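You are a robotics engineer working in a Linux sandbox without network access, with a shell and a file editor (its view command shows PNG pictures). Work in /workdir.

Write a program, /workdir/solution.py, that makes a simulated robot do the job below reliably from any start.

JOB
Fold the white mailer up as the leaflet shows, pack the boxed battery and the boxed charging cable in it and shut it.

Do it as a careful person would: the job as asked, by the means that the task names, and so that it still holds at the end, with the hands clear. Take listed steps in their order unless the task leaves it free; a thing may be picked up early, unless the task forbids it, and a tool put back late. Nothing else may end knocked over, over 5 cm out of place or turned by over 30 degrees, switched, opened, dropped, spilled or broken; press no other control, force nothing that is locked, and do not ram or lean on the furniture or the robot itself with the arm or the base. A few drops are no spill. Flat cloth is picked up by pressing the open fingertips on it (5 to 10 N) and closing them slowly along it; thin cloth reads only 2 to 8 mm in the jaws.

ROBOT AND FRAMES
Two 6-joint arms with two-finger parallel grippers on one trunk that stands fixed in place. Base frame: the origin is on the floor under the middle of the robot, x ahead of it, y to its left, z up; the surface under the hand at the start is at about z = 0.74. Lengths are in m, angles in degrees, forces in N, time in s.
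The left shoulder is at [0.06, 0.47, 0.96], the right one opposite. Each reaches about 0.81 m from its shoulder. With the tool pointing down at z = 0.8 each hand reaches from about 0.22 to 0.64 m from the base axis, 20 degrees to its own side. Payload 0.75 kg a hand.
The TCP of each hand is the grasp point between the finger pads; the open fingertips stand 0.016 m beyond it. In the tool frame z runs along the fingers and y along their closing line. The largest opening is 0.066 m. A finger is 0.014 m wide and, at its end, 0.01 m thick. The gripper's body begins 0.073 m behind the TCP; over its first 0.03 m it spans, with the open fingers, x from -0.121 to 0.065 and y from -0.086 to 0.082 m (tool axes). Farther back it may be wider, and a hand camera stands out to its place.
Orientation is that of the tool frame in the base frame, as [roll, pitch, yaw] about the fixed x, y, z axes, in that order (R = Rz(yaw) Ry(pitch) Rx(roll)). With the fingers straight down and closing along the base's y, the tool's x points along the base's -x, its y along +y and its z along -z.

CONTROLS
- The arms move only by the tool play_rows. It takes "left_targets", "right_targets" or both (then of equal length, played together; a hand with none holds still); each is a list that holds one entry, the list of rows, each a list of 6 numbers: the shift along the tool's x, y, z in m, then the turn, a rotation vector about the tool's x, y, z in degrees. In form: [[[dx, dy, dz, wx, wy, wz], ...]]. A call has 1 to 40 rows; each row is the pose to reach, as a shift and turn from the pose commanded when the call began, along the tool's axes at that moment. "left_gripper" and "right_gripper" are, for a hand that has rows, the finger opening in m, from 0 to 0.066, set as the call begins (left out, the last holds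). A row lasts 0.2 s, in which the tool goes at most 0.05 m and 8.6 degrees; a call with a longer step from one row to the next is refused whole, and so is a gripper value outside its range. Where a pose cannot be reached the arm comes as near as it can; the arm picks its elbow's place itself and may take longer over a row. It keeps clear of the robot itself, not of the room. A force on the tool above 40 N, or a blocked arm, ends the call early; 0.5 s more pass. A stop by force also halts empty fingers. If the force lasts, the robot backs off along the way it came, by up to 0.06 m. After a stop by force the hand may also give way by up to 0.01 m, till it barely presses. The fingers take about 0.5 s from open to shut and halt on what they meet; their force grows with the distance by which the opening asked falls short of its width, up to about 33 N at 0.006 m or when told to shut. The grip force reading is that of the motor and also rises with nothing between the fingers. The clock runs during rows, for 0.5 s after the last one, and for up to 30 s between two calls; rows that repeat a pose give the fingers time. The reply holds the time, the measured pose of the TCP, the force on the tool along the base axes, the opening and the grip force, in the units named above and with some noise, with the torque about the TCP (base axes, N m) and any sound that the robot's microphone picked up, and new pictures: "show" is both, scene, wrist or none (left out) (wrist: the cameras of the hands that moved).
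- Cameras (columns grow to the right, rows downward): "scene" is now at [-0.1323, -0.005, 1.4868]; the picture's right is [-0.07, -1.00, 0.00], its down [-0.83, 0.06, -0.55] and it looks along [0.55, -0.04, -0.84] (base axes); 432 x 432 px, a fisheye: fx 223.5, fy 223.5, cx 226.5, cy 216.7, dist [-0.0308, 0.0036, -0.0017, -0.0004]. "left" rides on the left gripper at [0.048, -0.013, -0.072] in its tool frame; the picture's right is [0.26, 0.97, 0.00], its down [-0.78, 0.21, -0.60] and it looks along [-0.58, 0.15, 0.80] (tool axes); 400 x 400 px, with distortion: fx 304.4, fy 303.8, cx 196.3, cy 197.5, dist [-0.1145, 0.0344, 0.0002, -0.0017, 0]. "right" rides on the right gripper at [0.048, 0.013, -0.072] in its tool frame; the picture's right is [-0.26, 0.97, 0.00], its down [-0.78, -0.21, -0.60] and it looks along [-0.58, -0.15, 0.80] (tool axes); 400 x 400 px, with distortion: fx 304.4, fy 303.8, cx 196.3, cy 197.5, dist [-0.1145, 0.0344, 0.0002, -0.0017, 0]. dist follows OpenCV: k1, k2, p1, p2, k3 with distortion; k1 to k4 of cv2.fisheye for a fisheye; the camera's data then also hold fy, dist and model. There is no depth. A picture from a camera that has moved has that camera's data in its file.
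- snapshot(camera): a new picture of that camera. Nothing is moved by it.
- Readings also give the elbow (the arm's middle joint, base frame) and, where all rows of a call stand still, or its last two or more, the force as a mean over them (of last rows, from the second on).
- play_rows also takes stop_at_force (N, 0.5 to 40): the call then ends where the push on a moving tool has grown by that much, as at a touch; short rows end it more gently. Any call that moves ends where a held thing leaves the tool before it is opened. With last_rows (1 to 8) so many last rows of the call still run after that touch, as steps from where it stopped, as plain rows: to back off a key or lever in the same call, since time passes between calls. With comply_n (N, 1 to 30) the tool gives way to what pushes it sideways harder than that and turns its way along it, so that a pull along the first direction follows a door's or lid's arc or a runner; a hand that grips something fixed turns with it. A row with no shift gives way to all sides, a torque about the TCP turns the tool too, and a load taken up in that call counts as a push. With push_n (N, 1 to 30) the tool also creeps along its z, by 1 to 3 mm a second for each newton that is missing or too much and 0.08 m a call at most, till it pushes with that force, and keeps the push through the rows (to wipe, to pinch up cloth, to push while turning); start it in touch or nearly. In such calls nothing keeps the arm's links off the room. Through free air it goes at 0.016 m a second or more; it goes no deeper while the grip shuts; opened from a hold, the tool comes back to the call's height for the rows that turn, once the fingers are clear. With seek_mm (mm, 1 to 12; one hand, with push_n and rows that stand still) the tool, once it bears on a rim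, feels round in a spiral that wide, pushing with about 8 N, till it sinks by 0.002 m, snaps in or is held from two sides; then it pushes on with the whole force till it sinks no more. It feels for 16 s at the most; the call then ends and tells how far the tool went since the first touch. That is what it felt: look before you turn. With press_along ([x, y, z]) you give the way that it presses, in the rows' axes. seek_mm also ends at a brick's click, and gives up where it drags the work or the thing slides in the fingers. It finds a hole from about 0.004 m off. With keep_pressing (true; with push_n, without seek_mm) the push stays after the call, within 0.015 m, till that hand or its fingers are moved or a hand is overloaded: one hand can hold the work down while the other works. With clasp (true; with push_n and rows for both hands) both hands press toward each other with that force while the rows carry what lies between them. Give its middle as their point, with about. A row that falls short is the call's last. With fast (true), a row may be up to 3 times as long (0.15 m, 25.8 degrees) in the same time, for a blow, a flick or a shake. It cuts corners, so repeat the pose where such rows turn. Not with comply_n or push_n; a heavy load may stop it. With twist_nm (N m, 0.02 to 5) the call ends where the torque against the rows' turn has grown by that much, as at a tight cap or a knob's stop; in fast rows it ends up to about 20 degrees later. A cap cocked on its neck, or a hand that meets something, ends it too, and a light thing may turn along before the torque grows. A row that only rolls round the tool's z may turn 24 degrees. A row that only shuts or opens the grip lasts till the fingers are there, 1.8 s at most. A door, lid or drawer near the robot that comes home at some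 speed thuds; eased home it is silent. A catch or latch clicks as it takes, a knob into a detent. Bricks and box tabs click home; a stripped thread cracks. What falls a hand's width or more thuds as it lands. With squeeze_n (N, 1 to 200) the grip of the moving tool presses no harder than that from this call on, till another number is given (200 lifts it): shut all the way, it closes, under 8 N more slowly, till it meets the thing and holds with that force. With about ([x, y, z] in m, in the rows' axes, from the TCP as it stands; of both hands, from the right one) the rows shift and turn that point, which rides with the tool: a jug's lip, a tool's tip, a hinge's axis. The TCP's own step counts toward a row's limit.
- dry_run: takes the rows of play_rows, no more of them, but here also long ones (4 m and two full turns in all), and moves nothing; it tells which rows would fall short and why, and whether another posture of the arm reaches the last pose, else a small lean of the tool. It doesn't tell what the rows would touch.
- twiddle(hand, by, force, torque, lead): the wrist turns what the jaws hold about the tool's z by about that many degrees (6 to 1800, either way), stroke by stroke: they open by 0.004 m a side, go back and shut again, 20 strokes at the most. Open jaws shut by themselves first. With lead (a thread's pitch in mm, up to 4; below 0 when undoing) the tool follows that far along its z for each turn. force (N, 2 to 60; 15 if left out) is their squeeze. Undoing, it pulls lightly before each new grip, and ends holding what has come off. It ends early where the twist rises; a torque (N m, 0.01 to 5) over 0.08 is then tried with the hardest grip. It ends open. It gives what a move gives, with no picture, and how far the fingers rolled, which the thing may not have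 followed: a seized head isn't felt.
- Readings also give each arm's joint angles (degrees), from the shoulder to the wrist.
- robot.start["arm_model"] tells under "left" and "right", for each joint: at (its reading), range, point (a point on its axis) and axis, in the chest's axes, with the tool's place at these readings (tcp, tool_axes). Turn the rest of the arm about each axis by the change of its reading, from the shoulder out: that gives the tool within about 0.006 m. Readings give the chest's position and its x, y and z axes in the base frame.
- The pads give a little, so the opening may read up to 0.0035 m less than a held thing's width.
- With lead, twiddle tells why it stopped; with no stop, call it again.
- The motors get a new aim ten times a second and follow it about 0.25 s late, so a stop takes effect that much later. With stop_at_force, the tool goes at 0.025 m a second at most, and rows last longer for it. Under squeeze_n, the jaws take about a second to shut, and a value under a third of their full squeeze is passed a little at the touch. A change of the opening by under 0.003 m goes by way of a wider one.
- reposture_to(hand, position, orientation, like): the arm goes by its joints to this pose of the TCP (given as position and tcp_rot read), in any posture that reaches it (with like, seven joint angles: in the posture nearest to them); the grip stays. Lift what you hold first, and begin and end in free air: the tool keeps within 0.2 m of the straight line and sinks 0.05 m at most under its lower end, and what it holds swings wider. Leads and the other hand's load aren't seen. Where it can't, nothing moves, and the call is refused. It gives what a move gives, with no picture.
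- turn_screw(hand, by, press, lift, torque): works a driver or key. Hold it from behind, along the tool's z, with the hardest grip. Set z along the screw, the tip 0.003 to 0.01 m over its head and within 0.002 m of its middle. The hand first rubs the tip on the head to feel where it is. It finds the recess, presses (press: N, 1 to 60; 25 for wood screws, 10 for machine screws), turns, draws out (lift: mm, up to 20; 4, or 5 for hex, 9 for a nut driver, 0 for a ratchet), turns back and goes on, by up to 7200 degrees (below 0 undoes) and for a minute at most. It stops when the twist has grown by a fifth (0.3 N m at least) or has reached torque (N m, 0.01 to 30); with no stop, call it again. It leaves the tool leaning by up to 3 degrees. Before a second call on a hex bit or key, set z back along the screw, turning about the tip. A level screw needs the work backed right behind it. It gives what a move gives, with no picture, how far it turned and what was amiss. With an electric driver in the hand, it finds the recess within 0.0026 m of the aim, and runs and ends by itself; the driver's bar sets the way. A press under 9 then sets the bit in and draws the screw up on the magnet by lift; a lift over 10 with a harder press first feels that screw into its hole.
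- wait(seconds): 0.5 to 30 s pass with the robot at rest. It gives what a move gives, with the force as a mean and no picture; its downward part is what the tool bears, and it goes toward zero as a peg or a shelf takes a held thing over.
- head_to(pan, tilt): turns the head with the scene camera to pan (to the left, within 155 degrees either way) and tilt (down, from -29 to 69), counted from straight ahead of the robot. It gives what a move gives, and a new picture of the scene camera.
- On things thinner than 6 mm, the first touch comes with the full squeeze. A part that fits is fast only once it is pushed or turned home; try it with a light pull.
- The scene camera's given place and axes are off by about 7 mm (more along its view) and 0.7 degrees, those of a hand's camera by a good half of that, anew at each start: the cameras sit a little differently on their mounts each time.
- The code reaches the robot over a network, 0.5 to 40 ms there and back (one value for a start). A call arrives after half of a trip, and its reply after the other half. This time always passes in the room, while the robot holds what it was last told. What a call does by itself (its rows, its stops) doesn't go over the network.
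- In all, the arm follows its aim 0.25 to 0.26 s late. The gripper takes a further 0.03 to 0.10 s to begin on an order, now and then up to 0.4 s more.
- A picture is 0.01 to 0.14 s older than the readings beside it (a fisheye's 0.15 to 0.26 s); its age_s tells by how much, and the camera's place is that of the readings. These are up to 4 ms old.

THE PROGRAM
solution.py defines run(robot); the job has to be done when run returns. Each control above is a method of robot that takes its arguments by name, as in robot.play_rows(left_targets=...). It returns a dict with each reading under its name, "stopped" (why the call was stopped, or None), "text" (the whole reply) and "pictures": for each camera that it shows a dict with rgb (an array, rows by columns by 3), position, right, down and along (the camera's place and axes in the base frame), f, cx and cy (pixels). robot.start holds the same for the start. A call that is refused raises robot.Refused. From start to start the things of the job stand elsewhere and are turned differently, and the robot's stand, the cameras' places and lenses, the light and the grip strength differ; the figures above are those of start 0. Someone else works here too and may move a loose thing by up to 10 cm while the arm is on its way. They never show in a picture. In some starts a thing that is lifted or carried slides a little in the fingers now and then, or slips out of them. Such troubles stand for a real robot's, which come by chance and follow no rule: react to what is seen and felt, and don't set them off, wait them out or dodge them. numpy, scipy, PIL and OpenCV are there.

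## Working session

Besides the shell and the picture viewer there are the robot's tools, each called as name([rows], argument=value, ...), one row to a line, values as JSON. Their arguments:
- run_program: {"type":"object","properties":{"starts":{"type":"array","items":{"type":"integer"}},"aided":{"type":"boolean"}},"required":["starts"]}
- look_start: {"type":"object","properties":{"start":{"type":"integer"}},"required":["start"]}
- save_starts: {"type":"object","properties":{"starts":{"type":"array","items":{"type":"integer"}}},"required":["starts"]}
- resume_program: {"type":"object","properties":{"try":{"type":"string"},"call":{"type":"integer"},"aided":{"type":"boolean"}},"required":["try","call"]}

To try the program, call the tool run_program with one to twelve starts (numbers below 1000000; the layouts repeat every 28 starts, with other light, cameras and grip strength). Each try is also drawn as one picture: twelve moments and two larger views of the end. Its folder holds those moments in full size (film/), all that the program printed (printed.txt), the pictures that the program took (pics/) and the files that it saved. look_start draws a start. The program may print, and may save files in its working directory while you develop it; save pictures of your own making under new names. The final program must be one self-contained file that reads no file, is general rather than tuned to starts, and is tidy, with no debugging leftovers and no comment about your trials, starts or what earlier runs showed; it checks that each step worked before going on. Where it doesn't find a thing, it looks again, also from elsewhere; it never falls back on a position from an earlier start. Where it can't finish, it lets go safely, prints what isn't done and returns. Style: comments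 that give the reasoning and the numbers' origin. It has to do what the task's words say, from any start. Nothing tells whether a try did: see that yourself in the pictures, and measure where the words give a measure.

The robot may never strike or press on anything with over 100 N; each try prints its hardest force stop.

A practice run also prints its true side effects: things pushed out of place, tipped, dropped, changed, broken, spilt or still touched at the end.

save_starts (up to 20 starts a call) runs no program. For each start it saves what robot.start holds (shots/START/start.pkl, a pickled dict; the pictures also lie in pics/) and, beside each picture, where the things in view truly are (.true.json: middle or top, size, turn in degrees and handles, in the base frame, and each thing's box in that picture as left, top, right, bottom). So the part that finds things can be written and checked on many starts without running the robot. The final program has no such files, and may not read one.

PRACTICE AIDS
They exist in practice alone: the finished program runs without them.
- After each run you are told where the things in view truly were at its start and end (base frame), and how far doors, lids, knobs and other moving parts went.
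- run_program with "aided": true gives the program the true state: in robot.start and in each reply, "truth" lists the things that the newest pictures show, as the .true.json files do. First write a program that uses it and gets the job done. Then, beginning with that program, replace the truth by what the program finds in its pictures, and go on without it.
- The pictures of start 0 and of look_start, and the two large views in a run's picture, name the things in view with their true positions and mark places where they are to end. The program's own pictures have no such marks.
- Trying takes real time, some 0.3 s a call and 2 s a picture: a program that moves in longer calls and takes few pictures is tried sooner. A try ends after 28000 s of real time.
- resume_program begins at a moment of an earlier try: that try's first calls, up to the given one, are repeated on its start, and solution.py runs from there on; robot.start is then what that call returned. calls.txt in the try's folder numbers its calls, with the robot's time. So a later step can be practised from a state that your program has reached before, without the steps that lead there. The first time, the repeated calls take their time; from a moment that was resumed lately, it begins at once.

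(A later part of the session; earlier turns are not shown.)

```bash
cd /workdir/m; cat geo.py rig.py
```

```text
import re
from collections import namedtuple

import cv2
import numpy as np
from scipy.optimize import least_squares
from scipy.sparse.csgraph import dijkstra
from scipy.spatial import ConvexHull
from scipy.spatial.transform import Rotation

LEFT, RIGHT = -1, 1
HANDS = (LEFT, RIGHT)
NAME = {LEFT: 'left', RIGHT: 'right'}
TABLE = 740.0
X, Y, Z = np.eye(3)


def sin(a):
    return np.sin(np.radians(a))


def cos(a):
    return np.cos(np.radians(a))


def unit(v):
    return np.asarray(v, float) / np.linalg.norm(v)


def turn(vector):
    """Rotation matrix of a rotation vector in degrees."""
    return cv2.Rodrigues(np.radians(np.asarray(vector, float)))[0]


def turn_of(R):
    return np.degrees(Rotation.from_matrix(R).as_rotvec())


def pose(p=(0, 0, 0), R=np.eye(3)):
    T = np.eye(4)
    T[:3, :3], T[:3, 3] = R, p
    return T


def inv(T):
    return pose(-T[:3, :3].T @ T[:3, 3], T[:3, :3].T)


def apply(T, P):
    return np.asarray(P, float) @ T[:3, :3].T + T[:3, 3]


def twist(x):
    return pose(x[:3], turn(x[3:]))


def between(A, B, t):
    return pose(A[:3, 3] + (B[:3, 3] - A[:3, 3]) * t, A[:3, :3] @ turn(turn_of(A[:3, :3].T @ B[:3, :3]) * t))


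def gap(A, B):
    c = (np.trace(A[:3, :3].T @ B[:3, :3]) - 1) / 2
    return np.linalg.norm(A[:3, 3] - B[:3, 3]), np.degrees(np.arccos(np.clip(c, -1, 1)))


def shifted(T, d):
    return pose(T[:3, 3] + d, T[:3, :3])


def wrap(a, period=360):
    return (a + period / 2) % period - period / 2


# ---------------------------------------------------------------- arms
UPPER_ARM, FOREARM, HAND, TCP = np.array([60., 0, 300]), 300., 216., pose([0, 0, -16])
DOWN = np.diag([-1., 1, -1])


def shoulder(h):
    return np.array([60., -470 * h, 960])


def links(h, q):
    R = turn(Z * h * q[0]) @ turn(Y * q[1])
    elbow = shoulder(h) + R @ UPPER_ARM
    R = R @ turn(Y * q[2])
    wrist = elbow + R[:, 2] * FOREARM
    R = R @ turn(Z * h * q[3]) @ turn(Y * q[4]) @ turn(Z * h * q[5])
    return elbow, wrist, pose(wrist + R[:, 2] * HAND, R)


def fk(h, q):
    return links(h, q)[2]


def ik(h, T):
    w = T[:3, 3] - T[:3, 2] * HAND - shoulder(h)
    upper, kink = np.linalg.norm(UPPER_ARM), np.arctan2(UPPER_ARM[0], UPPER_ARM[2])
    bend = np.arccos(np.clip((w @ w - upper ** 2 - FOREARM ** 2) / (2 * upper * FOREARM), -1, 1))
    waist = np.degrees(np.arctan2(w[1], w[0]))
    lift = np.degrees(np.arctan2(np.hypot(w[0], w[1]), w[2]) - kink
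                      - np.arctan2(FOREARM * np.sin(bend), upper + FOREARM * np.cos(bend)))
    elbow = np.degrees(bend + kink)
    M = (turn(Z * waist) @ turn(Y * (lift + elbow))).T @ T[:3, :3]
    roll, pitch, spin = np.degrees([np.arctan2(M[1, 2], M[0, 2]), np.arccos(np.clip(M[2, 2], -1, 1)),
                                    np.arctan2(M[2, 1], -M[2, 0])])
    return np.array([h * waist, lift, elbow, h * roll, pitch, h * spin])


def joint_room(q):
    """Degrees left to the nearest joint limit, to the stretched elbow and to the straight wrist."""
    return min(68 - q[1], q[2] - 18, 165 - q[2], 165 - abs(q[3]), q[4] - 12, 123 - q[4], 172 - abs(q[5]))


def tilt(h, side, back, spin):
    """Orientation of hand h in the mailer's frame, the left one being the right one's mirror image.
    Upright, its bulky camera housing points to azimuth spin (0: own side, 90: lid); then the
    hand leans by `side` degrees to its own side and by `back` degrees toward the lid."""
    return turn([-back, h * side, 0]) @ turn(Z * (spin if h == RIGHT else 180 - spin)) @ DOWN


class Solid:
    """A convex part of the gripper."""

    def __init__(self, corners):
        self.corners = np.array(corners, float)
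        self.planes = np.unique(ConvexHull(self.corners).equations.round(6), axis=0)

    @classmethod
    def block(cls, xs, ys, depths):
        return cls([(x, y, -d) for x in xs for y in ys for d in depths])

    def distance(self, P):
        return (P @ self.planes[:, :3].T + self.planes[:, 3]).max(1)


def finger_solid(sections):
    return Solid([(s * half, y, -depth) for depth, half, thick in sections for s in (-1, 1) for y in (0, thick)])


FINGERTIP = Solid.block((-7, 7), (0, 10), (0, 20))
FINGER = finger_solid([(20, 12, 10), (64, 28, 29), (86, 28, 38)])
BODY = [Solid.block((-30, 30), (-84, 84), (88, 119)),
        Solid.block((-121, 0), (-23, 23), (97, 152)),
        Solid.block((0, 65), (-27, 27), (77, 110)),
        Solid.block((-33, 33), (-40, 40), (119, 240))]


def hand_distance(T, opening, P):
    """Distances of the points P from the fingertips, the rest of the fingers and the body of a hand at T."""
    L = apply(inv(T), P)
    F = np.c_[L[:, 0], abs(L[:, 1]) - opening / 2, L[:, 2]]
    return FINGERTIP.distance(F), FINGER.distance(F), np.min([b.distance(L) for b in BODY], 0)


def solid_points(solid):
    c = solid.corners
    pairs = [(a, b) for i, a in enumerate(c) for b in c[:i]]
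    return np.unique(np.round([a + (b - a) * t for a, b in pairs for t in (0, .25, .5, .75, 1)]), axis=0)


FINGER_POINTS = np.r_[FINGERTIP.corners, solid_points(FINGER)[::3], FINGER.corners]
BODY_POINTS = np.concatenate([solid_points(b) for b in BODY])


def hand_points(T, opening):
    F = FINGER_POINTS + Y * opening / 2
    return apply(T, np.r_[F, F * [1, -1, 1]]), apply(T, BODY_POINTS)


# ---------------------------------------------------------------- mailer
CARD = 1.8


def mirrored(half):
    return half + [(-x, y) for x, y in half[::-1]]


def make_panels():
    """name: (parent, point on the hinge, direction away from the hinge, outline in the flat blank)"""
    panels = {
        'floor': (None, (0, 0), (0, 1), mirrored([(90.7, -53.6), (90.7, 53.6)])),
        'front': ('floor', (0, -53.6), (0, -1),
                  mirrored([(4, -101.4), (9.5, -106), (11, -111.6), (88.4, -111.6), (88.4, -53.6)])),
        'back': ('floor', (0, 53.6), (0, 1), mirrored([(88.4, 53.6), (88.4, 111.6)])),
        'lid': ('back', (0, 111.6), (0, 1), mirrored([(82.3, 111.6), (82.3, 215.5)])),
        'tuck': ('lid', (0, 215.5), (0, 1),
                 mirrored([(79.3, 215.5), (79.3, 248.5), (77.8, 256), (73.5, 262.7), (67, 267), (59.3, 268.5)]))}
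    ear = [(88.4, 55.6), (137, 58.5), (137, 94.8), (112.5, 108.8), (88.4, 110.3)]
    for s in HANDS:
        for name, parent, x0, outline in (
                ('front ear', 'front', 88.4, [(x, -y) for x, y in ear]),
                ('back ear', 'back', 88.4, ear),
                ('wing', 'lid', 82.3, [(82.3, 113), (100, 119.5), (108, 126), (117, 136.5), (131.3, 158),
                                       (131.3, 195), (82.3, 212.5)]),
                ('outer', 'floor', 90.7, [(90.7, -54.8), (148.8, -54.8), (148.8, 54.8), (90.7, 54.8)]),
                ('top', ('outer', s), 148.8, [(148.8, -51.8), (153.6, -51.8), (153.6, 51.8), (148.8, 51.8)]),
                ('inner', ('top', s), 153.6, [(x, y) for y, x in mirrored(
                    [(51.8, 153.6), (48.8, 210), (38, 210), (38, 211.5), (19, 211.5), (19, 210)])])):
            panels[name, s] = (parent, (s * x0, 0), (s, 0), [(s * x, y) for x, y in outline])
    return {name: (parent, np.r_[at, CARD / 2], np.r_[away, 0.], np.array([(x, y, CARD / 2) for x, y in outline]))
            for name, (parent, at, away, outline) in panels.items()}


def spread(outline, step):
    """Points along an outline and on a grid inside it."""
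    rim = [a + (b - a) * t for a, b in zip(outline, np.roll(outline, -1, 0))
           for t in np.linspace(0, 1, int(np.linalg.norm(b - a) / step * 1.5) + 1, endpoint=False)]
    low, high = outline.min(0), outline.max(0)
    grid = [(x, y, low[2]) for x in np.arange(low[0] + step, high[0], step) for y in np.arange(low[1] + step, high[1], step)
            if cv2.pointPolygonTest(outline[:, :2].astype(np.float32), (x, y), False) > 0]
    return np.array(rim + grid)


PANELS = make_panels()
PANEL_POINTS = {name: spread(panel[3], 11) for name, panel in PANELS.items()}


def frames(folds):
    """Where each panel of the flat blank has gone at these fold angles."""
    out = {}
    for name, (parent, at, away, _) in PANELS.items():
        R = turn(np.cross(away, Z) * folds.get(name, 0))
        out[name] = out[parent] @ pose(at - R @ at, R) if parent else np.eye(4)
    return out


def mailer_pose(place):
    return pose([place[0], place[1], TABLE], turn(Z * place[2]))


def on_panel(folds, name, x, y):
    """A point of a panel's outside, given in the flat blank, and the panel's inward normal."""
    T = frames(folds)[name]
    return apply(T, [x, y, 0]), T[:3, 2]


def tip_reach(R, direction, opening=0):
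    """How far the fingertips stand out from their middle in a direction."""
    d = R.T @ direction
    return 7 * abs(d[0]) + (10 + opening / 2) * abs(d[1])


def pushing(folds, name, x, y, R):
    """Pose in which the shut fingertips touch a panel's outside about this point."""
    p, n = on_panel(folds, name, x, y)
    return pose(p - n * tip_reach(R, n), R)


# ---------------------------------------------------------------- motion
class Failed(Exception):
    """A step did not work out."""


STIFFNESS = np.radians([80, 130, 220, 20, 50, 10]) * 1000
PARK = {h: pose([300, -400 * h, 985], DOWN) for h in HANDS}
WIDEST = 66


def droop(h, q):
    """How far each joint sags under the arm's weight and how far its friction holds it back, in degrees."""
    upper, fore = sin(q[1] + 11.3), sin(q[1] + q[2])
    hand = fore * cos(q[4]) + cos(q[1] + q[2]) * sin(q[4]) * cos(q[3])
    sag = np.array([0, 1.03 * upper + .8 * fore + .17 * hand, .37 * fore, -.48 * fore * sin(q[4]) * sin(q[3]), 0, 0])
    return sag, np.array([.15, .58, .33, .12, .26, .2]) + [0, .41, .3, .26, 0, 0] * abs(sag)


def jacobian(h, q):
    tip = fk(h, q)[:3, 3]
    return np.array([fk(h, q + 0.01 * e)[:3, 3] - tip for e in np.eye(6)]).T / np.radians(0.01)


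class Arm:
    def __init__(self, h):
        self.h = h
        self.zero, self.mount = np.zeros(6), np.zeros(6)
        self.opening = WIDEST

    def adopt(self, command, q):
        self.command, self.q, self.pulled, self.force = command, q, q, np.zeros(3)
        sag, friction = droop(self.h, q)
        self.lag = np.clip((ik(self.h, command) + sag - q) / friction, -1, 1)

    def aim(self):
        return fk(self.h, self.q + self.zero)

    def joints(self, T):
        q = ik(self.h, T) - self.zero
        if joint_room(q) < 0:
            raise Failed(f'the {NAME[self.h]} hand cannot reach a pose {q.round()}')
        return q

    def command_for(self, q, force):
        pulled = q + (jacobian(self.h, q).T @ force / STIFFNESS if force.any() else 0)
        self.lag = np.clip(self.lag + (pulled - self.pulled) / 0.1, -1, 1)
        self.q, self.pulled, self.force = q, pulled, force
        sag, friction = droop(self.h, q)
        return fk(self.h, pulled - sag + friction * self.lag)


class Rig:
    def __init__(self, robot):
        self.robot, self.last = robot, robot.start
        self.arm = {h: Arm(h) for h in HANDS}
        self.clicks = 0

    def call(self, name, **args):
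        try:
            reply = getattr(self.robot, name)(**args)
        except self.robot.Refused as refusal:
            raise Failed(str(refusal))
        note_call(self, name, reply)
        if 'left_position' in reply:
            self.last = reply
        self.clicks += ''.join(re.findall('heard:.*', reply['text'])).count('click')
        return reply

    def read_pose(self, h):
        R = Rotation.from_euler('xyz', self.last[NAME[h] + '_tcp_rot'], degrees=True).as_matrix()
        return pose(np.array(self.last[NAME[h] + '_position']) * 1000, R) @ inv(TCP)

    def read_joints(self, h):
        return ik(h, self.read_pose(h))

    def tip(self, h):
        return fk(h, self.read_joints(h) + self.arm[h].zero)

    def width(self, h):
        return self.last[NAME[h] + '_gripper_width'] * 1000

    def reposture(self, h, T):
        tcp = T @ TCP
        self.call('reposture_to', hand=NAME[h], position=(tcp[:3, 3] / 1000).tolist(), like=list(self.last[NAME[h] + '_joint angles']),
                  orientation=Rotation.from_matrix(tcp[:3, :3]).as_euler('xyz', degrees=True).tolist())
        self.arm[h].adopt(T, self.read_joints(h))

    def resync(self, h):
        arm = self.arm[h]
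        arm.pulled, arm.lag = self.read_joints(h), np.zeros(6)
        self.reposture(h, arm.command_for(arm.pulled, np.zeros(3)))

    def play(self, paths, rest=1, grip=None, **options):
        """paths: for each hand a list of (joints, force), one entry per row."""
        count, first = max(map(len, paths.values())) + rest, 0
        check_hands(self, paths, grip)
        while first < count:
            args, last = dict(options), min(count, first + 40)
            states = {h: [dict(vars(self.arm[h]))] for h in HANDS}
            for h, path in paths.items():
                arm = self.arm[h]
                origin, rows = inv(arm.command @ TCP), []
                for i in range(first, last):
                    T = arm.command_for(*path[min(i, len(path) - 1)])
                    shift, angle = gap(arm.command @ TCP, T @ TCP)
                    arm.command = between(arm.command, T, 1 / max(1, shift / 46, angle / 8.3))
                    step = origin @ arm.command @ TCP
                    rows.append(np.r_[step[:3, 3] / 1000, turn_of(step[:3, :3])].tolist())
                    states[h].append(dict(vars(arm)))
                args[NAME[h] + '_targets'] = [rows]
                if grip and h in grip and first == 0:
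                    args[NAME[h] + '_gripper'] = grip[h] / 1000
            reply = self.call('play_rows', **args)
            if reply['stopped']:
                row = re.search(r'row (\d+)', reply['stopped'])
                row, harmless = int(row[1]) if row else last - first, 'left the tool' in reply['stopped']
                for h in HANDS:
                    state = states[h][int(np.clip(row if harmless else row - 4, 0, len(states[h]) - 1))]
                    self.reposture(h, state['command'])
                    vars(self.arm[h]).update(state)
                last = first + row
            for h in grip or ():
                self.arm[h].opening = grip[h]
            if reply['stopped'] and not harmless:
                raise Failed(reply['stopped'])
            first = last
        return reply

    def move(self, targets, step=12, push=None, **options):
        """Straight lines through the poses given for each hand, `step` mm a row."""
        targets = {h: [T] if np.ndim(T) == 2 else T for h, T in targets.items()}
        at = {h: self.arm[h].aim() for h in targets}
        force = {h: np.array((push or {}).get(h, self.arm[h].force), float) for h in targets}
        paths = {h: [] for h in targets}
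        for k in range(max(map(len, targets.values()))):
            to = {h: poses[min(k, len(poses) - 1)] for h, poses in targets.items()}
            shift, angle = np.max([gap(at[h], to[h]) for h in targets], 0)
            rows = int(np.ceil(max(shift / step, angle / 5.5, 0.5) - 0.01))
            for h in targets:
                paths[h] += [(self.arm[h].joints(between(at[h], to[h], (i + 1) / rows)), force[h]) for i in range(rows)]
            at = to
        return self.play(paths, **options)

    def swing(self, routes, **options):
        """Through the joint positions given for each hand, evenly in the joints."""
        paths = {}
        for h, route in routes.items():
            paths[h] = []
            for a, b in zip([self.arm[h].q] + route, route):
                poses = [fk(h, q) for q in np.linspace(a, b, 11)]
                shift, angle = 10 * np.max([gap(A, B) for A, B in zip(poses, poses[1:])], 0)
                rows = int(max(shift / 35, angle / 7)) + 1
                paths[h] += [(a + (b - a) * min(1, (i + 1) / (rows + 0.3)), np.zeros(3)) for i in range(rows + 1)]
        reply = self.play(paths, **options)
        for h in routes:
            arm = self.arm[h]
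            shift, angle = gap(self.tip(h), arm.aim())
            if shift > 4 or angle > 2:
                say('RESYNC', h, shift, angle)
                q = arm.q
                self.reposture(h, arm.command)
                reply = self.play({h: [(q, np.zeros(3))]}, **options)
        return reply

    def press(self, h, force):
        arm = self.arm[h]
        return self.play({h: [(arm.q, f) for f in np.linspace(arm.force, force, 5)[1:]]}, rest=0)

    def steady(self, h):
        self.press(h, -2 * Z)
        self.arm[h].lag = np.zeros(6)
        self.play({h: [(self.arm[h].q, self.arm[h].force)]}, rest=0)

    def grip(self, openings, rest=4, **options):
        return self.play({h: [(self.arm[h].q, self.arm[h].force)] for h in openings}, rest, openings, **options)

    def wait(self, seconds):
        return self.call('wait', seconds=seconds)

    def view(self, h):
        arm, picture = self.arm[h], self.call('snapshot', camera=NAME[h])['pictures'][NAME[h]]
        return View(picture, hand_camera(h, self.read_joints(h), arm.zero, arm.mount))
```

```bash
cd /workdir/m; cat eye.py job.py
```

```text
# ---------------------------------------------------------------- cameras
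def camera_in_hand(h):
    return TCP @ pose([48, 13 * h, -72], turn(Z * (90 + 14.8 * h)) @ turn(X * -36.55))


def hand_camera(h, q, zero, mount):
    return fk(h, q + zero) @ camera_in_hand(h) @ twist(mount)


def looking(h, eye, at, spin):
    """Pose of the hand that puts its camera at eye, with the point `at` in the picture's free upper part."""
    along = unit(np.array(at) - eye)
    right = unit(np.cross(along, [0.01, 0.02, 1]))
    R = np.c_[right, np.cross(along, right), along] @ turn(Z * spin) @ turn(X * -7)
    return pose(eye, R) @ inv(camera_in_hand(h))


class View:
    """A picture and the pose of the camera that took it."""

    def __init__(self, picture, camera=None):
        self.rgb = picture['rgb'].astype(np.float32)
        self.smooth = cv2.GaussianBlur(self.rgb, (0, 0), 0.8) + 1
        self.K = np.array([[picture['f'], 0, picture['cx']], [0, picture['fy'], picture['cy']], [0, 0, 1]])
        self.dist, self.fisheye = np.array(picture['dist'], float), picture['model'] == 'fisheye'
        if camera is None:
            u, _, v = np.linalg.svd(np.c_[picture['right'], picture['down'], picture['along']])
            camera = pose(np.array(picture['position']) * 1000, u @ v)
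        self.camera = camera

    def project(self, P, camera=None):
        x, y, z = np.moveaxis(apply(inv(self.camera if camera is None else camera), P), -1, 0)
        k = self.dist
        if self.fisheye:
            r = np.hypot(x, y) + 1e-9
            t = np.arctan2(r, z)
            scale = t * np.polyval(np.r_[k[3::-1], 1], t * t) / r
            u, v = x * scale, y * scale
        else:
            a, b = x / np.maximum(z, 0.1), y / np.maximum(z, 0.1)
            r2 = np.minimum(a * a + b * b, 2)
            scale = np.polyval([k[4], k[1], k[0], 1], r2)
            u = a * scale + 2 * k[2] * a * b + k[3] * (r2 + 2 * a * a)
            v = b * scale + 2 * k[3] * a * b + k[2] * (r2 + 2 * b * b)
        return np.stack([u, v], -1) * np.diag(self.K)[:2] + self.K[:2, 2]

    def from_above(self, xs, ys, z):
        gx, gy = np.meshgrid(xs, ys, indexing='ij')
        return sample(self.rgb, self.project(np.stack([gx, gy, np.full(gx.shape, z)], -1)))


def sample(image, uv):
    uv = np.asarray(uv, np.float32)
    grid = uv if uv.ndim == 3 else uv[None]
    return cv2.remap(image, grid[..., 0], grid[..., 1], cv2.INTER_LINEAR).reshape(uv.shape[:-1] + image.shape[2:])


def rim_of(outline, step):
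    return np.array([a + (b - a) * t for a, b in zip(outline, np.roll(outline, -1, 0))
                     for t in np.linspace(0, 1, int(np.linalg.norm(b - a) / step) + 1, endpoint=False)])


PANEL_RIMS = {name: rim_of(panel[3], 5) for name, panel in PANELS.items()}


def mailer_faces(view, T, folds):
    """The rim of each panel's face toward the camera."""
    faces = []
    for name, F in frames(folds).items():
        side = np.sign(apply(inv(T @ F), view.camera[:3, 3])[2])
        faces.append(apply(T @ F, PANEL_RIMS[name] + side * CARD / 2 * Z))
    return faces


def cover(view, faces, scale=1):
    mask = np.zeros(np.array(view.rgb.shape[:2]) * scale, np.uint8)
    for face in faces:
        cv2.fillPoly(mask, [np.round(((view.project(face) + 0.5) * scale - 0.5) * 16).astype(np.int32)], 1, shift=4)
    return mask


def silhouette(view, faces):
    """Which of the faces' rim points lie on the silhouette, and the outward normals there."""
    normals, straight = [], []
    for face in faces:
        uv = view.project(face)
        ahead, behind = np.roll(face, -1, 0) - face, face - np.roll(face, 1, 0)
        straight.append(np.linalg.norm(ahead - behind, axis=1) < 0.01)
        along = np.roll(uv, -1, 0) - np.roll(uv, 1, 0)
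        sense = np.sign(cv2.contourArea(uv.astype(np.float32), True))
        normals.append(sense * along[:, ::-1] * [1, -1] / (np.linalg.norm(along, axis=1)[:, None] + 1e-9))
    P, normal, mask = np.concatenate(faces), np.concatenate(normals), cover(view, faces, 3)
    uv = view.project(P)
    inner, near, far = (sample(mask, (uv + normal * d + 0.5) * 3 - 0.5) for d in (-3, 0.9, 4))
    seen = (uv > 4).all(1) & (uv < len(view.rgb) - 5).all(1) & (apply(inv(view.camera), P)[:, 2] > 30)
    keep = np.flatnonzero(np.concatenate(straight) & seen & (inner > near + far))
    return keep, normal[keep]


def trace(colour, uv, normal, reach):
    """How far along each normal the thing's colour ends; nan where it does not."""
    s = np.arange(-reach - 3, reach + 3.1, 0.5)
    score, inside, outside = np.moveaxis(sample(colour, uv[:, None] + normal[:, None] * s[:, None]), -1, 0)
    drop = score[:, 4:-8] - score[:, 8:-4]
    peak = (drop >= np.roll(drop, 1, 1)) & (drop >= np.roll(drop, -1, 1)) & (inside[:, :-12] > 0.5) & (outside[:, 12:] > 0.5)
    peak[:, [0, -1]] = False
    i, k = np.arange(len(uv)), np.clip((drop * peak).argmax(1), 1, drop.shape[1] - 2)
    a, b, c = drop[i, k - 1], drop[i, k], drop[i, k + 1]
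    return np.where(peak[i, k] & (b > 2), s[k + 6] + 0.25 * (a - c) / np.minimum(a - 2 * b + c, -1e-6), np.nan)


Fit = namedtuple('Fit', 'x doubt share index edge normal')


def fit_outline(view, colour, model, spread, reaches):
    """Finds the parameters x for which the faces model(x) show the silhouette in the picture."""
    spread = np.array(spread, float)
    x = np.zeros(len(spread))
    for reach in reaches:
        faces = model(x)
        index, normal = silhouette(view, faces)
        if len(index) < 8:
            return None
        uv = view.project(np.concatenate(faces)[index])
        offset = trace(colour, uv, normal, reach)
        found = ~np.isnan(offset)
        expected = (found | (sample(colour, uv - 3 * normal)[:, 1:].sum(1) * sample(colour, uv + 3 * normal)[:, 1:].sum(1) > 0.5)).sum()
        index, normal, uv, offset = index[found], normal[found], uv[found], offset[found]
        if len(index) < 8:
            return None
        slope = np.array([((view.project(np.concatenate(model(x + 0.01 * e))[index]) - uv) * normal).sum(1) * 100
                          for e in np.eye(len(x))]).T
        step, prior = np.zeros(len(x)), (2.5 / spread) ** 2
        for scale in np.geomspace(reach, reach / 5, 8):
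            weight = 1 / (1 + ((offset - slope @ step) / scale) ** 2)
            stiffness = slope.T * weight @ slope + np.diag(prior)
            step = np.linalg.solve(stiffness, slope.T * weight @ offset - prior * x)
        x = x + step
    good = abs(offset - slope @ step) < 1.5
    return Fit(x, 2.5 * np.sqrt(np.diag(np.linalg.inv(stiffness))), good.sum() / expected,
               index[good], (uv + normal * offset[:, None])[good], normal[good])


def card_colour(view, faces):
    """Per pixel: a score that is positive on card and negative on wood, whether it is card, whether it is wood."""
    red, _, blue = np.moveaxis(view.smooth, -1, 0)
    mask = cover(view, faces)
    around = cv2.dilate(mask, np.ones((61, 61))) > 0
    beside = around & (mask == 0)
    if beside.sum() < 500:
        return np.zeros_like(view.smooth)
    light = red / np.percentile(red[around], 95)
    lit = light > 0.3
    wood, card = np.percentile(np.where(lit, blue / red, 1)[beside], 15), np.percentile((blue / red)[around & lit], 85)
    score = blue - (wood + 0.02 + 0.12 * light) * red
    return np.dstack([score, lit & (score > 0) & (blue / red < card + 0.2), lit & (score < 0)]).astype(np.float32)


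def best_match(scores, cell, corner, kernels_at, yaws):
    best = (-np.inf, None)
    for yaw in yaws:
        match = sum(cv2.filter2D(np.float32(score), -1, np.float32(kernel), borderType=cv2.BORDER_CONSTANT)
                    for score, kernel in zip(scores, kernels_at(yaw)))
        i, j = np.unravel_index(match.argmax(), match.shape)
        if match[i, j] > best[0]:
            best = (match[i, j], np.array([corner[0] + i * cell, corner[1] + j * cell, yaw], float))
    return best


def stencil(outlines, yaw, cell, size):
    shape = np.zeros((2 * size + 1, 2 * size + 1), np.uint8)
    for outline in outlines:
        corners = apply(pose(R=turn(Z * yaw)), outline)[:, 1::-1] / cell + size
        cv2.fillPoly(shape, [np.round(corners * 16).astype(np.int32)], 1, shift=4)
    return shape


def card_map(view, xs, ys):
    """The table from above: 1 on white card, -1 on wood, 0 on anything else."""
    red, _, blue = np.moveaxis(view.from_above(xs, ys, TABLE) + 1, -1, 0)
    middle = np.outer((xs > 250) & (xs < 550), abs(ys) < 350)
    lit = red > 0.55 * np.percentile(red[middle], 70)
    wood, white = np.percentile((blue / red)[middle & lit], [25, 92])
    return np.clip((blue / red - (wood + white) / 2) / (white - wood) * 3, -1, 1) * lit * (blue / red < white + 0.2)


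def find_mailer(view, folds, near, yaws):
    cell, eye = 4, view.camera[:3, 3]
    xs, ys = np.arange(0, 850, cell), np.arange(-550, 550, cell)

    def kernel(yaw):
        faces = mailer_faces(view, mailer_pose([*near, yaw]), folds)
        shape = stencil([eye + (P - eye) * (TABLE - eye[2]) / (P[:, 2:] - eye[2]) - [*near, 0] for P in faces], 0, cell, 78)
        around, rim = cv2.dilate(shape, np.ones((11, 11))) - shape, shape - cv2.erode(shape, np.ones((11, 11)))
        return [(rim / rim.sum() + 0.5 * shape / shape.sum() - 1.5 * around / around.sum()) / 3]
    return best_match([card_map(view, xs, ys)], cell, (xs[0], ys[0]), kernel, yaws)


def table_edge(view):
    xs, ys = np.arange(170, 560, 2), np.arange(-340, 340, 4)
    wood = (card_map(view, xs, ys) < -0.5).mean(1)
    return xs[np.argmax(wood > 0.3)]


def fit_mailer(view, place, folds, guesses, reaches):
    """The mailer's place and fold angles in a picture: (place, folds, fit), or None."""
    def faces(at, angles):
        return mailer_faces(view, mailer_pose(at), angles)

    def refine(start):
        def state(x):
            return place + x[:3], {**start, **{name: start[name] + a for name, a in zip(loose, x[3:])}}
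        loose = [name for name, angle in start.items() if angle not in (0, 90) and not view.fisheye]
        fit = fit_outline(view, colour, lambda x: faces(*state(x)), [8, 8, 3] + [3] * len(loose), reaches)
        return fit and (*state(fit.x), fit)
    colour = card_colour(view, faces(place, folds))
    found = refine(folds)
    if guesses:
        vote, at = colour[..., 1] - colour[..., 2], found[0] if found and found[2].share > 0.5 else place
        other = refine(max(({**folds, **guess} for guess in guesses), key=lambda angles: (cover(view, faces(at, angles)) * vote).sum()))
        if not found or other and other[2].share > found[2].share + 0.02:
            return other
    return found


class Item:
    def __init__(self, name, size, side):
        self.name, self.size, self.side = name, np.array(size, float), side
        self.place, self.taken, self.packed = None, None, False
        w, l, t = self.size * [0.5, 0.5, 1]
        self.corners = np.array([(x, y, z) for z in (0, t) for x, y in ((-w, -l), (w, -l), (w, l), (-w, l))])
        self.rims = [rim_of(self.corners[list(face)], 3) for face in
                     ((0, 1, 2, 3), (4, 5, 6, 7), (0, 1, 5, 4), (1, 2, 6, 5), (2, 3, 7, 6), (3, 0, 4, 7))]

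    def faces(self, T=None):
        return [apply(mailer_pose(self.place) if T is None else T, rim) for rim in self.rims]

    def ink(self, image):
        red, green, blue = np.moveaxis(image, -1, 0)
        if self.name == 'battery':
            return green - np.maximum(1.08 * red, 1.05 * blue)
        return red - green - np.maximum(1.7 * (green - blue), 0.15 * red)

    def colour(self, view):
        score, light = self.ink(view.smooth), view.smooth.max(2)
        lit = light > 0.25 * np.percentile(view.smooth[..., 0], 80)
        return np.dstack([score, lit & (score > 0.04 * light), lit & (score < 0)]).astype(np.float32)

    def find(self, view, xs, ys, ruled_out=()):
        cell = xs[1] - xs[0]
        image = view.from_above(xs, ys, TABLE + self.size[2] * 0.75)
        for x, y, _ in ruled_out:
            image[np.hypot(xs[:, None] - x, ys - y) < 45] = 0
        red, green, blue = np.moveaxis(image + 8, -1, 0)
        score = np.clip((self.ink(image + 8) / (image + 8).max(2) + 0.1) / 0.2, 0, 1)
        bluish = np.clip((blue / red - 1.1) / 0.2, 0, 1) * (blue > green)
        size = int(66 / cell)

        def kernel(yaw):
            label, box, margin, around = (stencil([self.corners[:4] * scale], yaw, cell, size)
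                                          for scale in ([0.6, 0.25, 0], [1, 1, 0], [1.15, 1.1, 0], [1.55, 1.35, 0]))
            ink, beside = (box - label) / (box - label).sum(), (around - margin) / (around - margin).sum()
            return ink - 0.6 * label / label.sum() - beside, -beside
        return best_match([score, bluish], cell, (xs[0], ys[0]), kernel, range(0, 180, 6))

    def measure(self, view, near):
        """Its place and the height of its underside over the table from a hand camera's picture, or None."""
        score, place = self.find(view, near[0] + np.arange(-160, 160, 2.), near[1] + np.arange(-160, 160, 2.))
        fit = fit_outline(view, self.colour(view), lambda x: self.faces(shifted(mailer_pose(place + x[:3]), Z * x[3])),
                          [6, 6, 6, 3], (16, 8, 4, 4))
        audit_item(self, view, score, place, fit)
        if fit and score > 0.2 and fit.share > 0.5 and max(fit.doubt[:3]) < 2 and abs(fit.x[3]) < 9:
            return place + fit.x[:3], fit.x[3]
        return None

    def slip(self, view, T):
        """How far it has shifted and turned in the fingers from the pose T, or None if it is not seen there."""
        fit = fit_outline(view, self.colour(view), lambda x: self.faces(T @ twist(x)), [1.5, 8, 4, 8, 2, 2], (40, 20, 10, 5))
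        audit_held(self, view, T, fit)
        return fit.x if fit and fit.share > 0.4 else None


def survey_postures(h, place, count=6):
    rng, options = np.random.default_rng(3), []
    for _ in range(20000):
        at = apply(mailer_pose(place), [rng.uniform(-30, 100) * h, rng.uniform(-20, 120), 0])
        eye = at + rng.uniform([-150, -170, 200], [150, 170, 330])
        T = looking(h, eye, at, rng.uniform(0, 360))
        q = ik(h, T)
        if joint_room(q) > 6 and T[2, 3] > 850 and T[2, 2] < -0.55 and 250 < T[0, 3] < 500 and abs(q[3]) < 60 and eye[0] > 220:
            options.append(q)
        if len(options) == 60:
            break
    options, chosen = np.array(options), options[:1]
    while len(chosen) < count:
        apart = np.min([np.linalg.norm((options - q) * [3, 2, 2, 2, 2, 1], axis=1) for q in chosen], 0)
        chosen.append(options[apart.argmax()])
    return sorted(chosen, key=lambda q: q[5])


def blank_edges(view, place, reaches):
    """Points of the flat blank's outline, where the picture shows them and the outline's normals there."""
    T = mailer_pose(place)
    faces = mailer_faces(view, T, {})

    def model(x):
        return [apply(view.camera @ twist(x) @ inv(view.camera), face) for face in faces]
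    fit = fit_outline(view, card_colour(view, faces), model, [10, 10, 10, 3, 3, 3], reaches)
    if fit and fit.share > 0.7 and len(fit.index) > 50:
        return apply(inv(T), np.concatenate(faces))[fit.index], fit.edge, fit.normal
    return None


def calibrate(rig, place):
    shots = []
    for h in HANDS:
        for q in survey_postures(h, place):
            shots.append((h, View(rig.swing({h: [q]}, show='wrist')['pictures'][NAME[h]]), rig.read_joints(h)))
        rig.swing({h: [ik(h, PARK[h])]})
    spread, x = np.tile([1.5] * 6 + [3, 3, 5, 0.4, 0.4, 0.4], 2), np.zeros(27)

    def camera(x, h, q):
        return hand_camera(h, q, *x[:24].reshape(2, 2, 6)[HANDS.index(h)])

    def errors(x):
        return np.concatenate([x[:24] / spread * 1.5] + [
            ((view.project(apply(mailer_pose(place + x[24:]), P), camera(x, h, q)) - edge) * normal).sum(1)
            for h, view, q, (P, edge, normal) in good])
    for reaches in ((40, 30, 20, 10, 5, 3), (20, 10, 5, 3)):
        good = []
        for h, view, q in shots:
            view.camera = camera(x, h, q)
            edges = blank_edges(view, place + x[24:], reaches)
            good += [(h, view, q, edges)] if edges else []
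        if not good:
            return None
        fit = least_squares(errors, x, loss='soft_l1', f_scale=0.7)
        x = fit.x
        say('calibrated', len(good), np.median(abs(fit.fun)).round(2), place + x[24:])
    if min(sum(shot[0] == h for shot in good) for h in HANDS) < 4 or np.median(abs(fit.fun)) > 0.7:
        return None
    for h, (zero, mount) in zip(HANDS, x[:24].reshape(2, 2, 6)):
        rig.arm[h].zero, rig.arm[h].mount = zero, mount
    return place + x[24:]


# ---------------------------------------------------------------- the job
HEAD_TILT = 56
PLATFORM = 172, 826


class Job:
    def __init__(self, robot):
        self.rig = Rig(robot)
        self.place, self.folds = None, dict.fromkeys(PANELS, 0)
        self.items = [Item('battery', (52, 84, 16), RIGHT), Item('cable', (46, 80, 18), LEFT)]
        self.scene_error = np.eye(4)

    def world(self, T):
        return mailer_pose(self.place) @ np.array(T)

    def where(self, h):
        return inv(mailer_pose(self.place)) @ self.rig.tip(h)

    def aim(self, h):
        return inv(mailer_pose(self.place)) @ self.rig.arm[h].aim()

    def move(self, targets, **options):
        return self.rig.move({h: self.world(T) for h, T in targets.items()}, **options)

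    def cloud(self):
        F = frames(self.folds)
        return np.concatenate([apply(mailer_pose(self.place) @ F[name], P) for name, P in PANEL_POINTS.items()])

    def clearance(self, h, q, opening, cloud=None):
        """The hand's room to the other hand, the robot's platform, the leaflet and its joint limits.
        With a cloud of points, also to these and of the fingers to the table."""
        T = fk(h, q + self.rig.arm[h].zero)
        fingers, body = hand_points(T, opening)
        P, told = np.r_[fingers, body], apply(fk(h, q), BODY_POINTS)
        other = np.concatenate(hand_points(self.rig.arm[-h].aim(), self.rig.arm[-h].opening))
        room = min(np.min(hand_distance(T, opening, other)) - 3, body[:, 2].min() - TABLE - 10,
                   2 * (np.hypot(*np.maximum(told[:, ::2] - PLATFORM, 0).T).min() - 15),
                   (630 + 0.3 * np.clip(P[:, 2] - TABLE, 0, None) - P[:, 0]).min(), 10 * joint_room(q) + 20)
        return room if cloud is None else min(room, np.min(hand_distance(T, opening, cloud)), fingers[:, 2].min() - TABLE)

    def travel(self, h, T, opening=None, **options):
        """Through free air to a pose in the base frame."""
        arm = self.rig.arm[h]
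        opening = arm.opening if opening is None else opening
        cloud = np.concatenate([self.cloud()] + [item.faces()[1] for item in self.items if item.place is not None])
        if opening < arm.opening:
            self.rig.grip({h: opening}, rest=1)
        start, goal = arm.q, arm.joints(T)
        ends = [self.clearance(h, q, arm.opening, cloud) for q in (start, goal)]

        def free(a, b):
            for q in np.linspace(a, b, int(abs(b - a).max() / 3) + 3)[1:]:
                tip = fk(h, q)
                need = min(25, *(room - 3 + 0.15 * gap(tip, fk(h, end))[0] for room, end in zip(ends, (start, goal))))
                if self.clearance(h, q, arm.opening, cloud) < need:
                    return False
            return True

        def backed(T):
            poses = [shifted(T, d * way) for d in (40, 90, 150) for way in (-T[:3, 2], Z, unit(Z - h * Y), -h * Y)]
            return [q for q in (ik(h, P) - arm.zero for P in poses) if joint_room(q) > 0]
        nodes = np.array([start, goal] + backed(arm.aim()) + backed(T)
                         + [ik(h, PARK[h]) * [1, 1, 1, 1, 1, 0] + [0, 0, 0, 0, 0, a] for a in (-140, -45, 50, 140)])
        cost, checked = abs((nodes[:, None] - nodes) * [3, 3, 3, 1, 1, 0.7]).max(2) + 10, set()
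        while True:
            length, before = dijkstra(cost, indices=0, return_predecessors=True)
            if np.isinf(length[1]):
                raise Failed(f'no free way for the {NAME[h]} hand')
            route = [1]
            while route[0]:
                route.insert(0, before[route[0]])
            for a, b in zip(route, route[1:]):
                if (a, b) not in checked and not free(nodes[a], nodes[b]):
                    cost[a, b] = cost[b, a] = np.inf
                    break
                checked.add((a, b))
            else:
                break
        reply = self.rig.swing({h: list(nodes[route[1:]])}, **options)
        if opening > arm.opening:
            self.rig.grip({h: opening}, rest=1)
        return reply

    def approach(self, h, T, opening, way=Z * 25):
        self.travel(h, self.world(shifted(T, way)), opening)

    def hold(self, h, x, y, lean, opening=0, force=12):
        R = tilt(h, *lean)
        T = pose([h * x, y, CARD + tip_reach(R, Z, opening)], R)
        self.approach(h, T, opening)
        self.move({h: [shifted(T, Z * 8), shifted(T, Z * 3), T]}, step=8, rest=0)
        self.rig.press(h, -force * Z)

    def let_go(self, h, way=Z * 25):
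        self.rig.press(h, 0 * Z)
        self.move({h: shifted(self.aim(h), way)})

    def park(self, *hands):
        for h in hands:
            if gap(self.rig.arm[h].aim(), PARK[h])[0] > 1:
                self.travel(h, PARK[h])

    def scene(self):
        view = View(self.rig.call('snapshot', camera='scene')['pictures']['scene'])
        view.camera = self.scene_error @ view.camera
        return view

    def scenes(self):
        """Pictures of the head's camera: straight ahead and, for as long as more are asked for, turned aside."""
        yield self.scene()
        for pan in (20, -20):
            self.rig.call('head_to', pan=pan, tilt=50)
            view = self.scene()
            self.rig.call('head_to', pan=0, tilt=HEAD_TILT)
            yield view

    def sight(self, guesses=()):
        """Finds the mailer anywhere on the table with the head's camera."""
        near, yaws = ((350, 0), range(-180, 180, 3)) if self.place is None else (self.place[:2], self.place[2] + np.arange(-45, 46, 3))
        for view in self.scenes():
            for guess in [{}, *guesses[::len(guesses) // 5 + 1]]:
                folds = {**self.folds, **guess}
                score, place = find_mailer(view, folds, near, yaws)
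                found = fit_mailer(view, place, folds, [], (5, 3, 2))
                say('sight', round(score, 2), found and (found[0], round(found[2].share, 2)))
                if found and score > 0.35 and found[2].share > 0.6:
                    self.place, self.folds = found[:2]
                    return
        raise Failed('the mailer is not to be seen')

    def look(self, h, guesses=()):
        """Measures the mailer's place and its folds with hand h's camera and returns the picture."""
        expected = self.place
        for attempt, (x, y, z, spin) in enumerate([(130, -40, 185, 150), (150, -20, 215, 165)] * 2):
            if attempt == 2:
                self.sight(guesses)
                if any(abs(self.place - expected) > [20, 20, 10]):
                    raise Failed('the mailer has been moved')
            self.travel(h, self.world(pose([h * x, y, z], tilt(h, 0, 0, spin))), WIDEST)
            view = self.rig.view(h)
            found = fit_mailer(view, self.place, self.folds, guesses, (24, 12, 6, 3))
            found = audit_look(self, h, view, guesses, found)
            if found and found[2].share > 0.55 and max(found[2].doubt[:3]) < 2:
                self.place, self.folds = found[:2]
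                return view
        raise Failed('the mailer does not look as it should')
```

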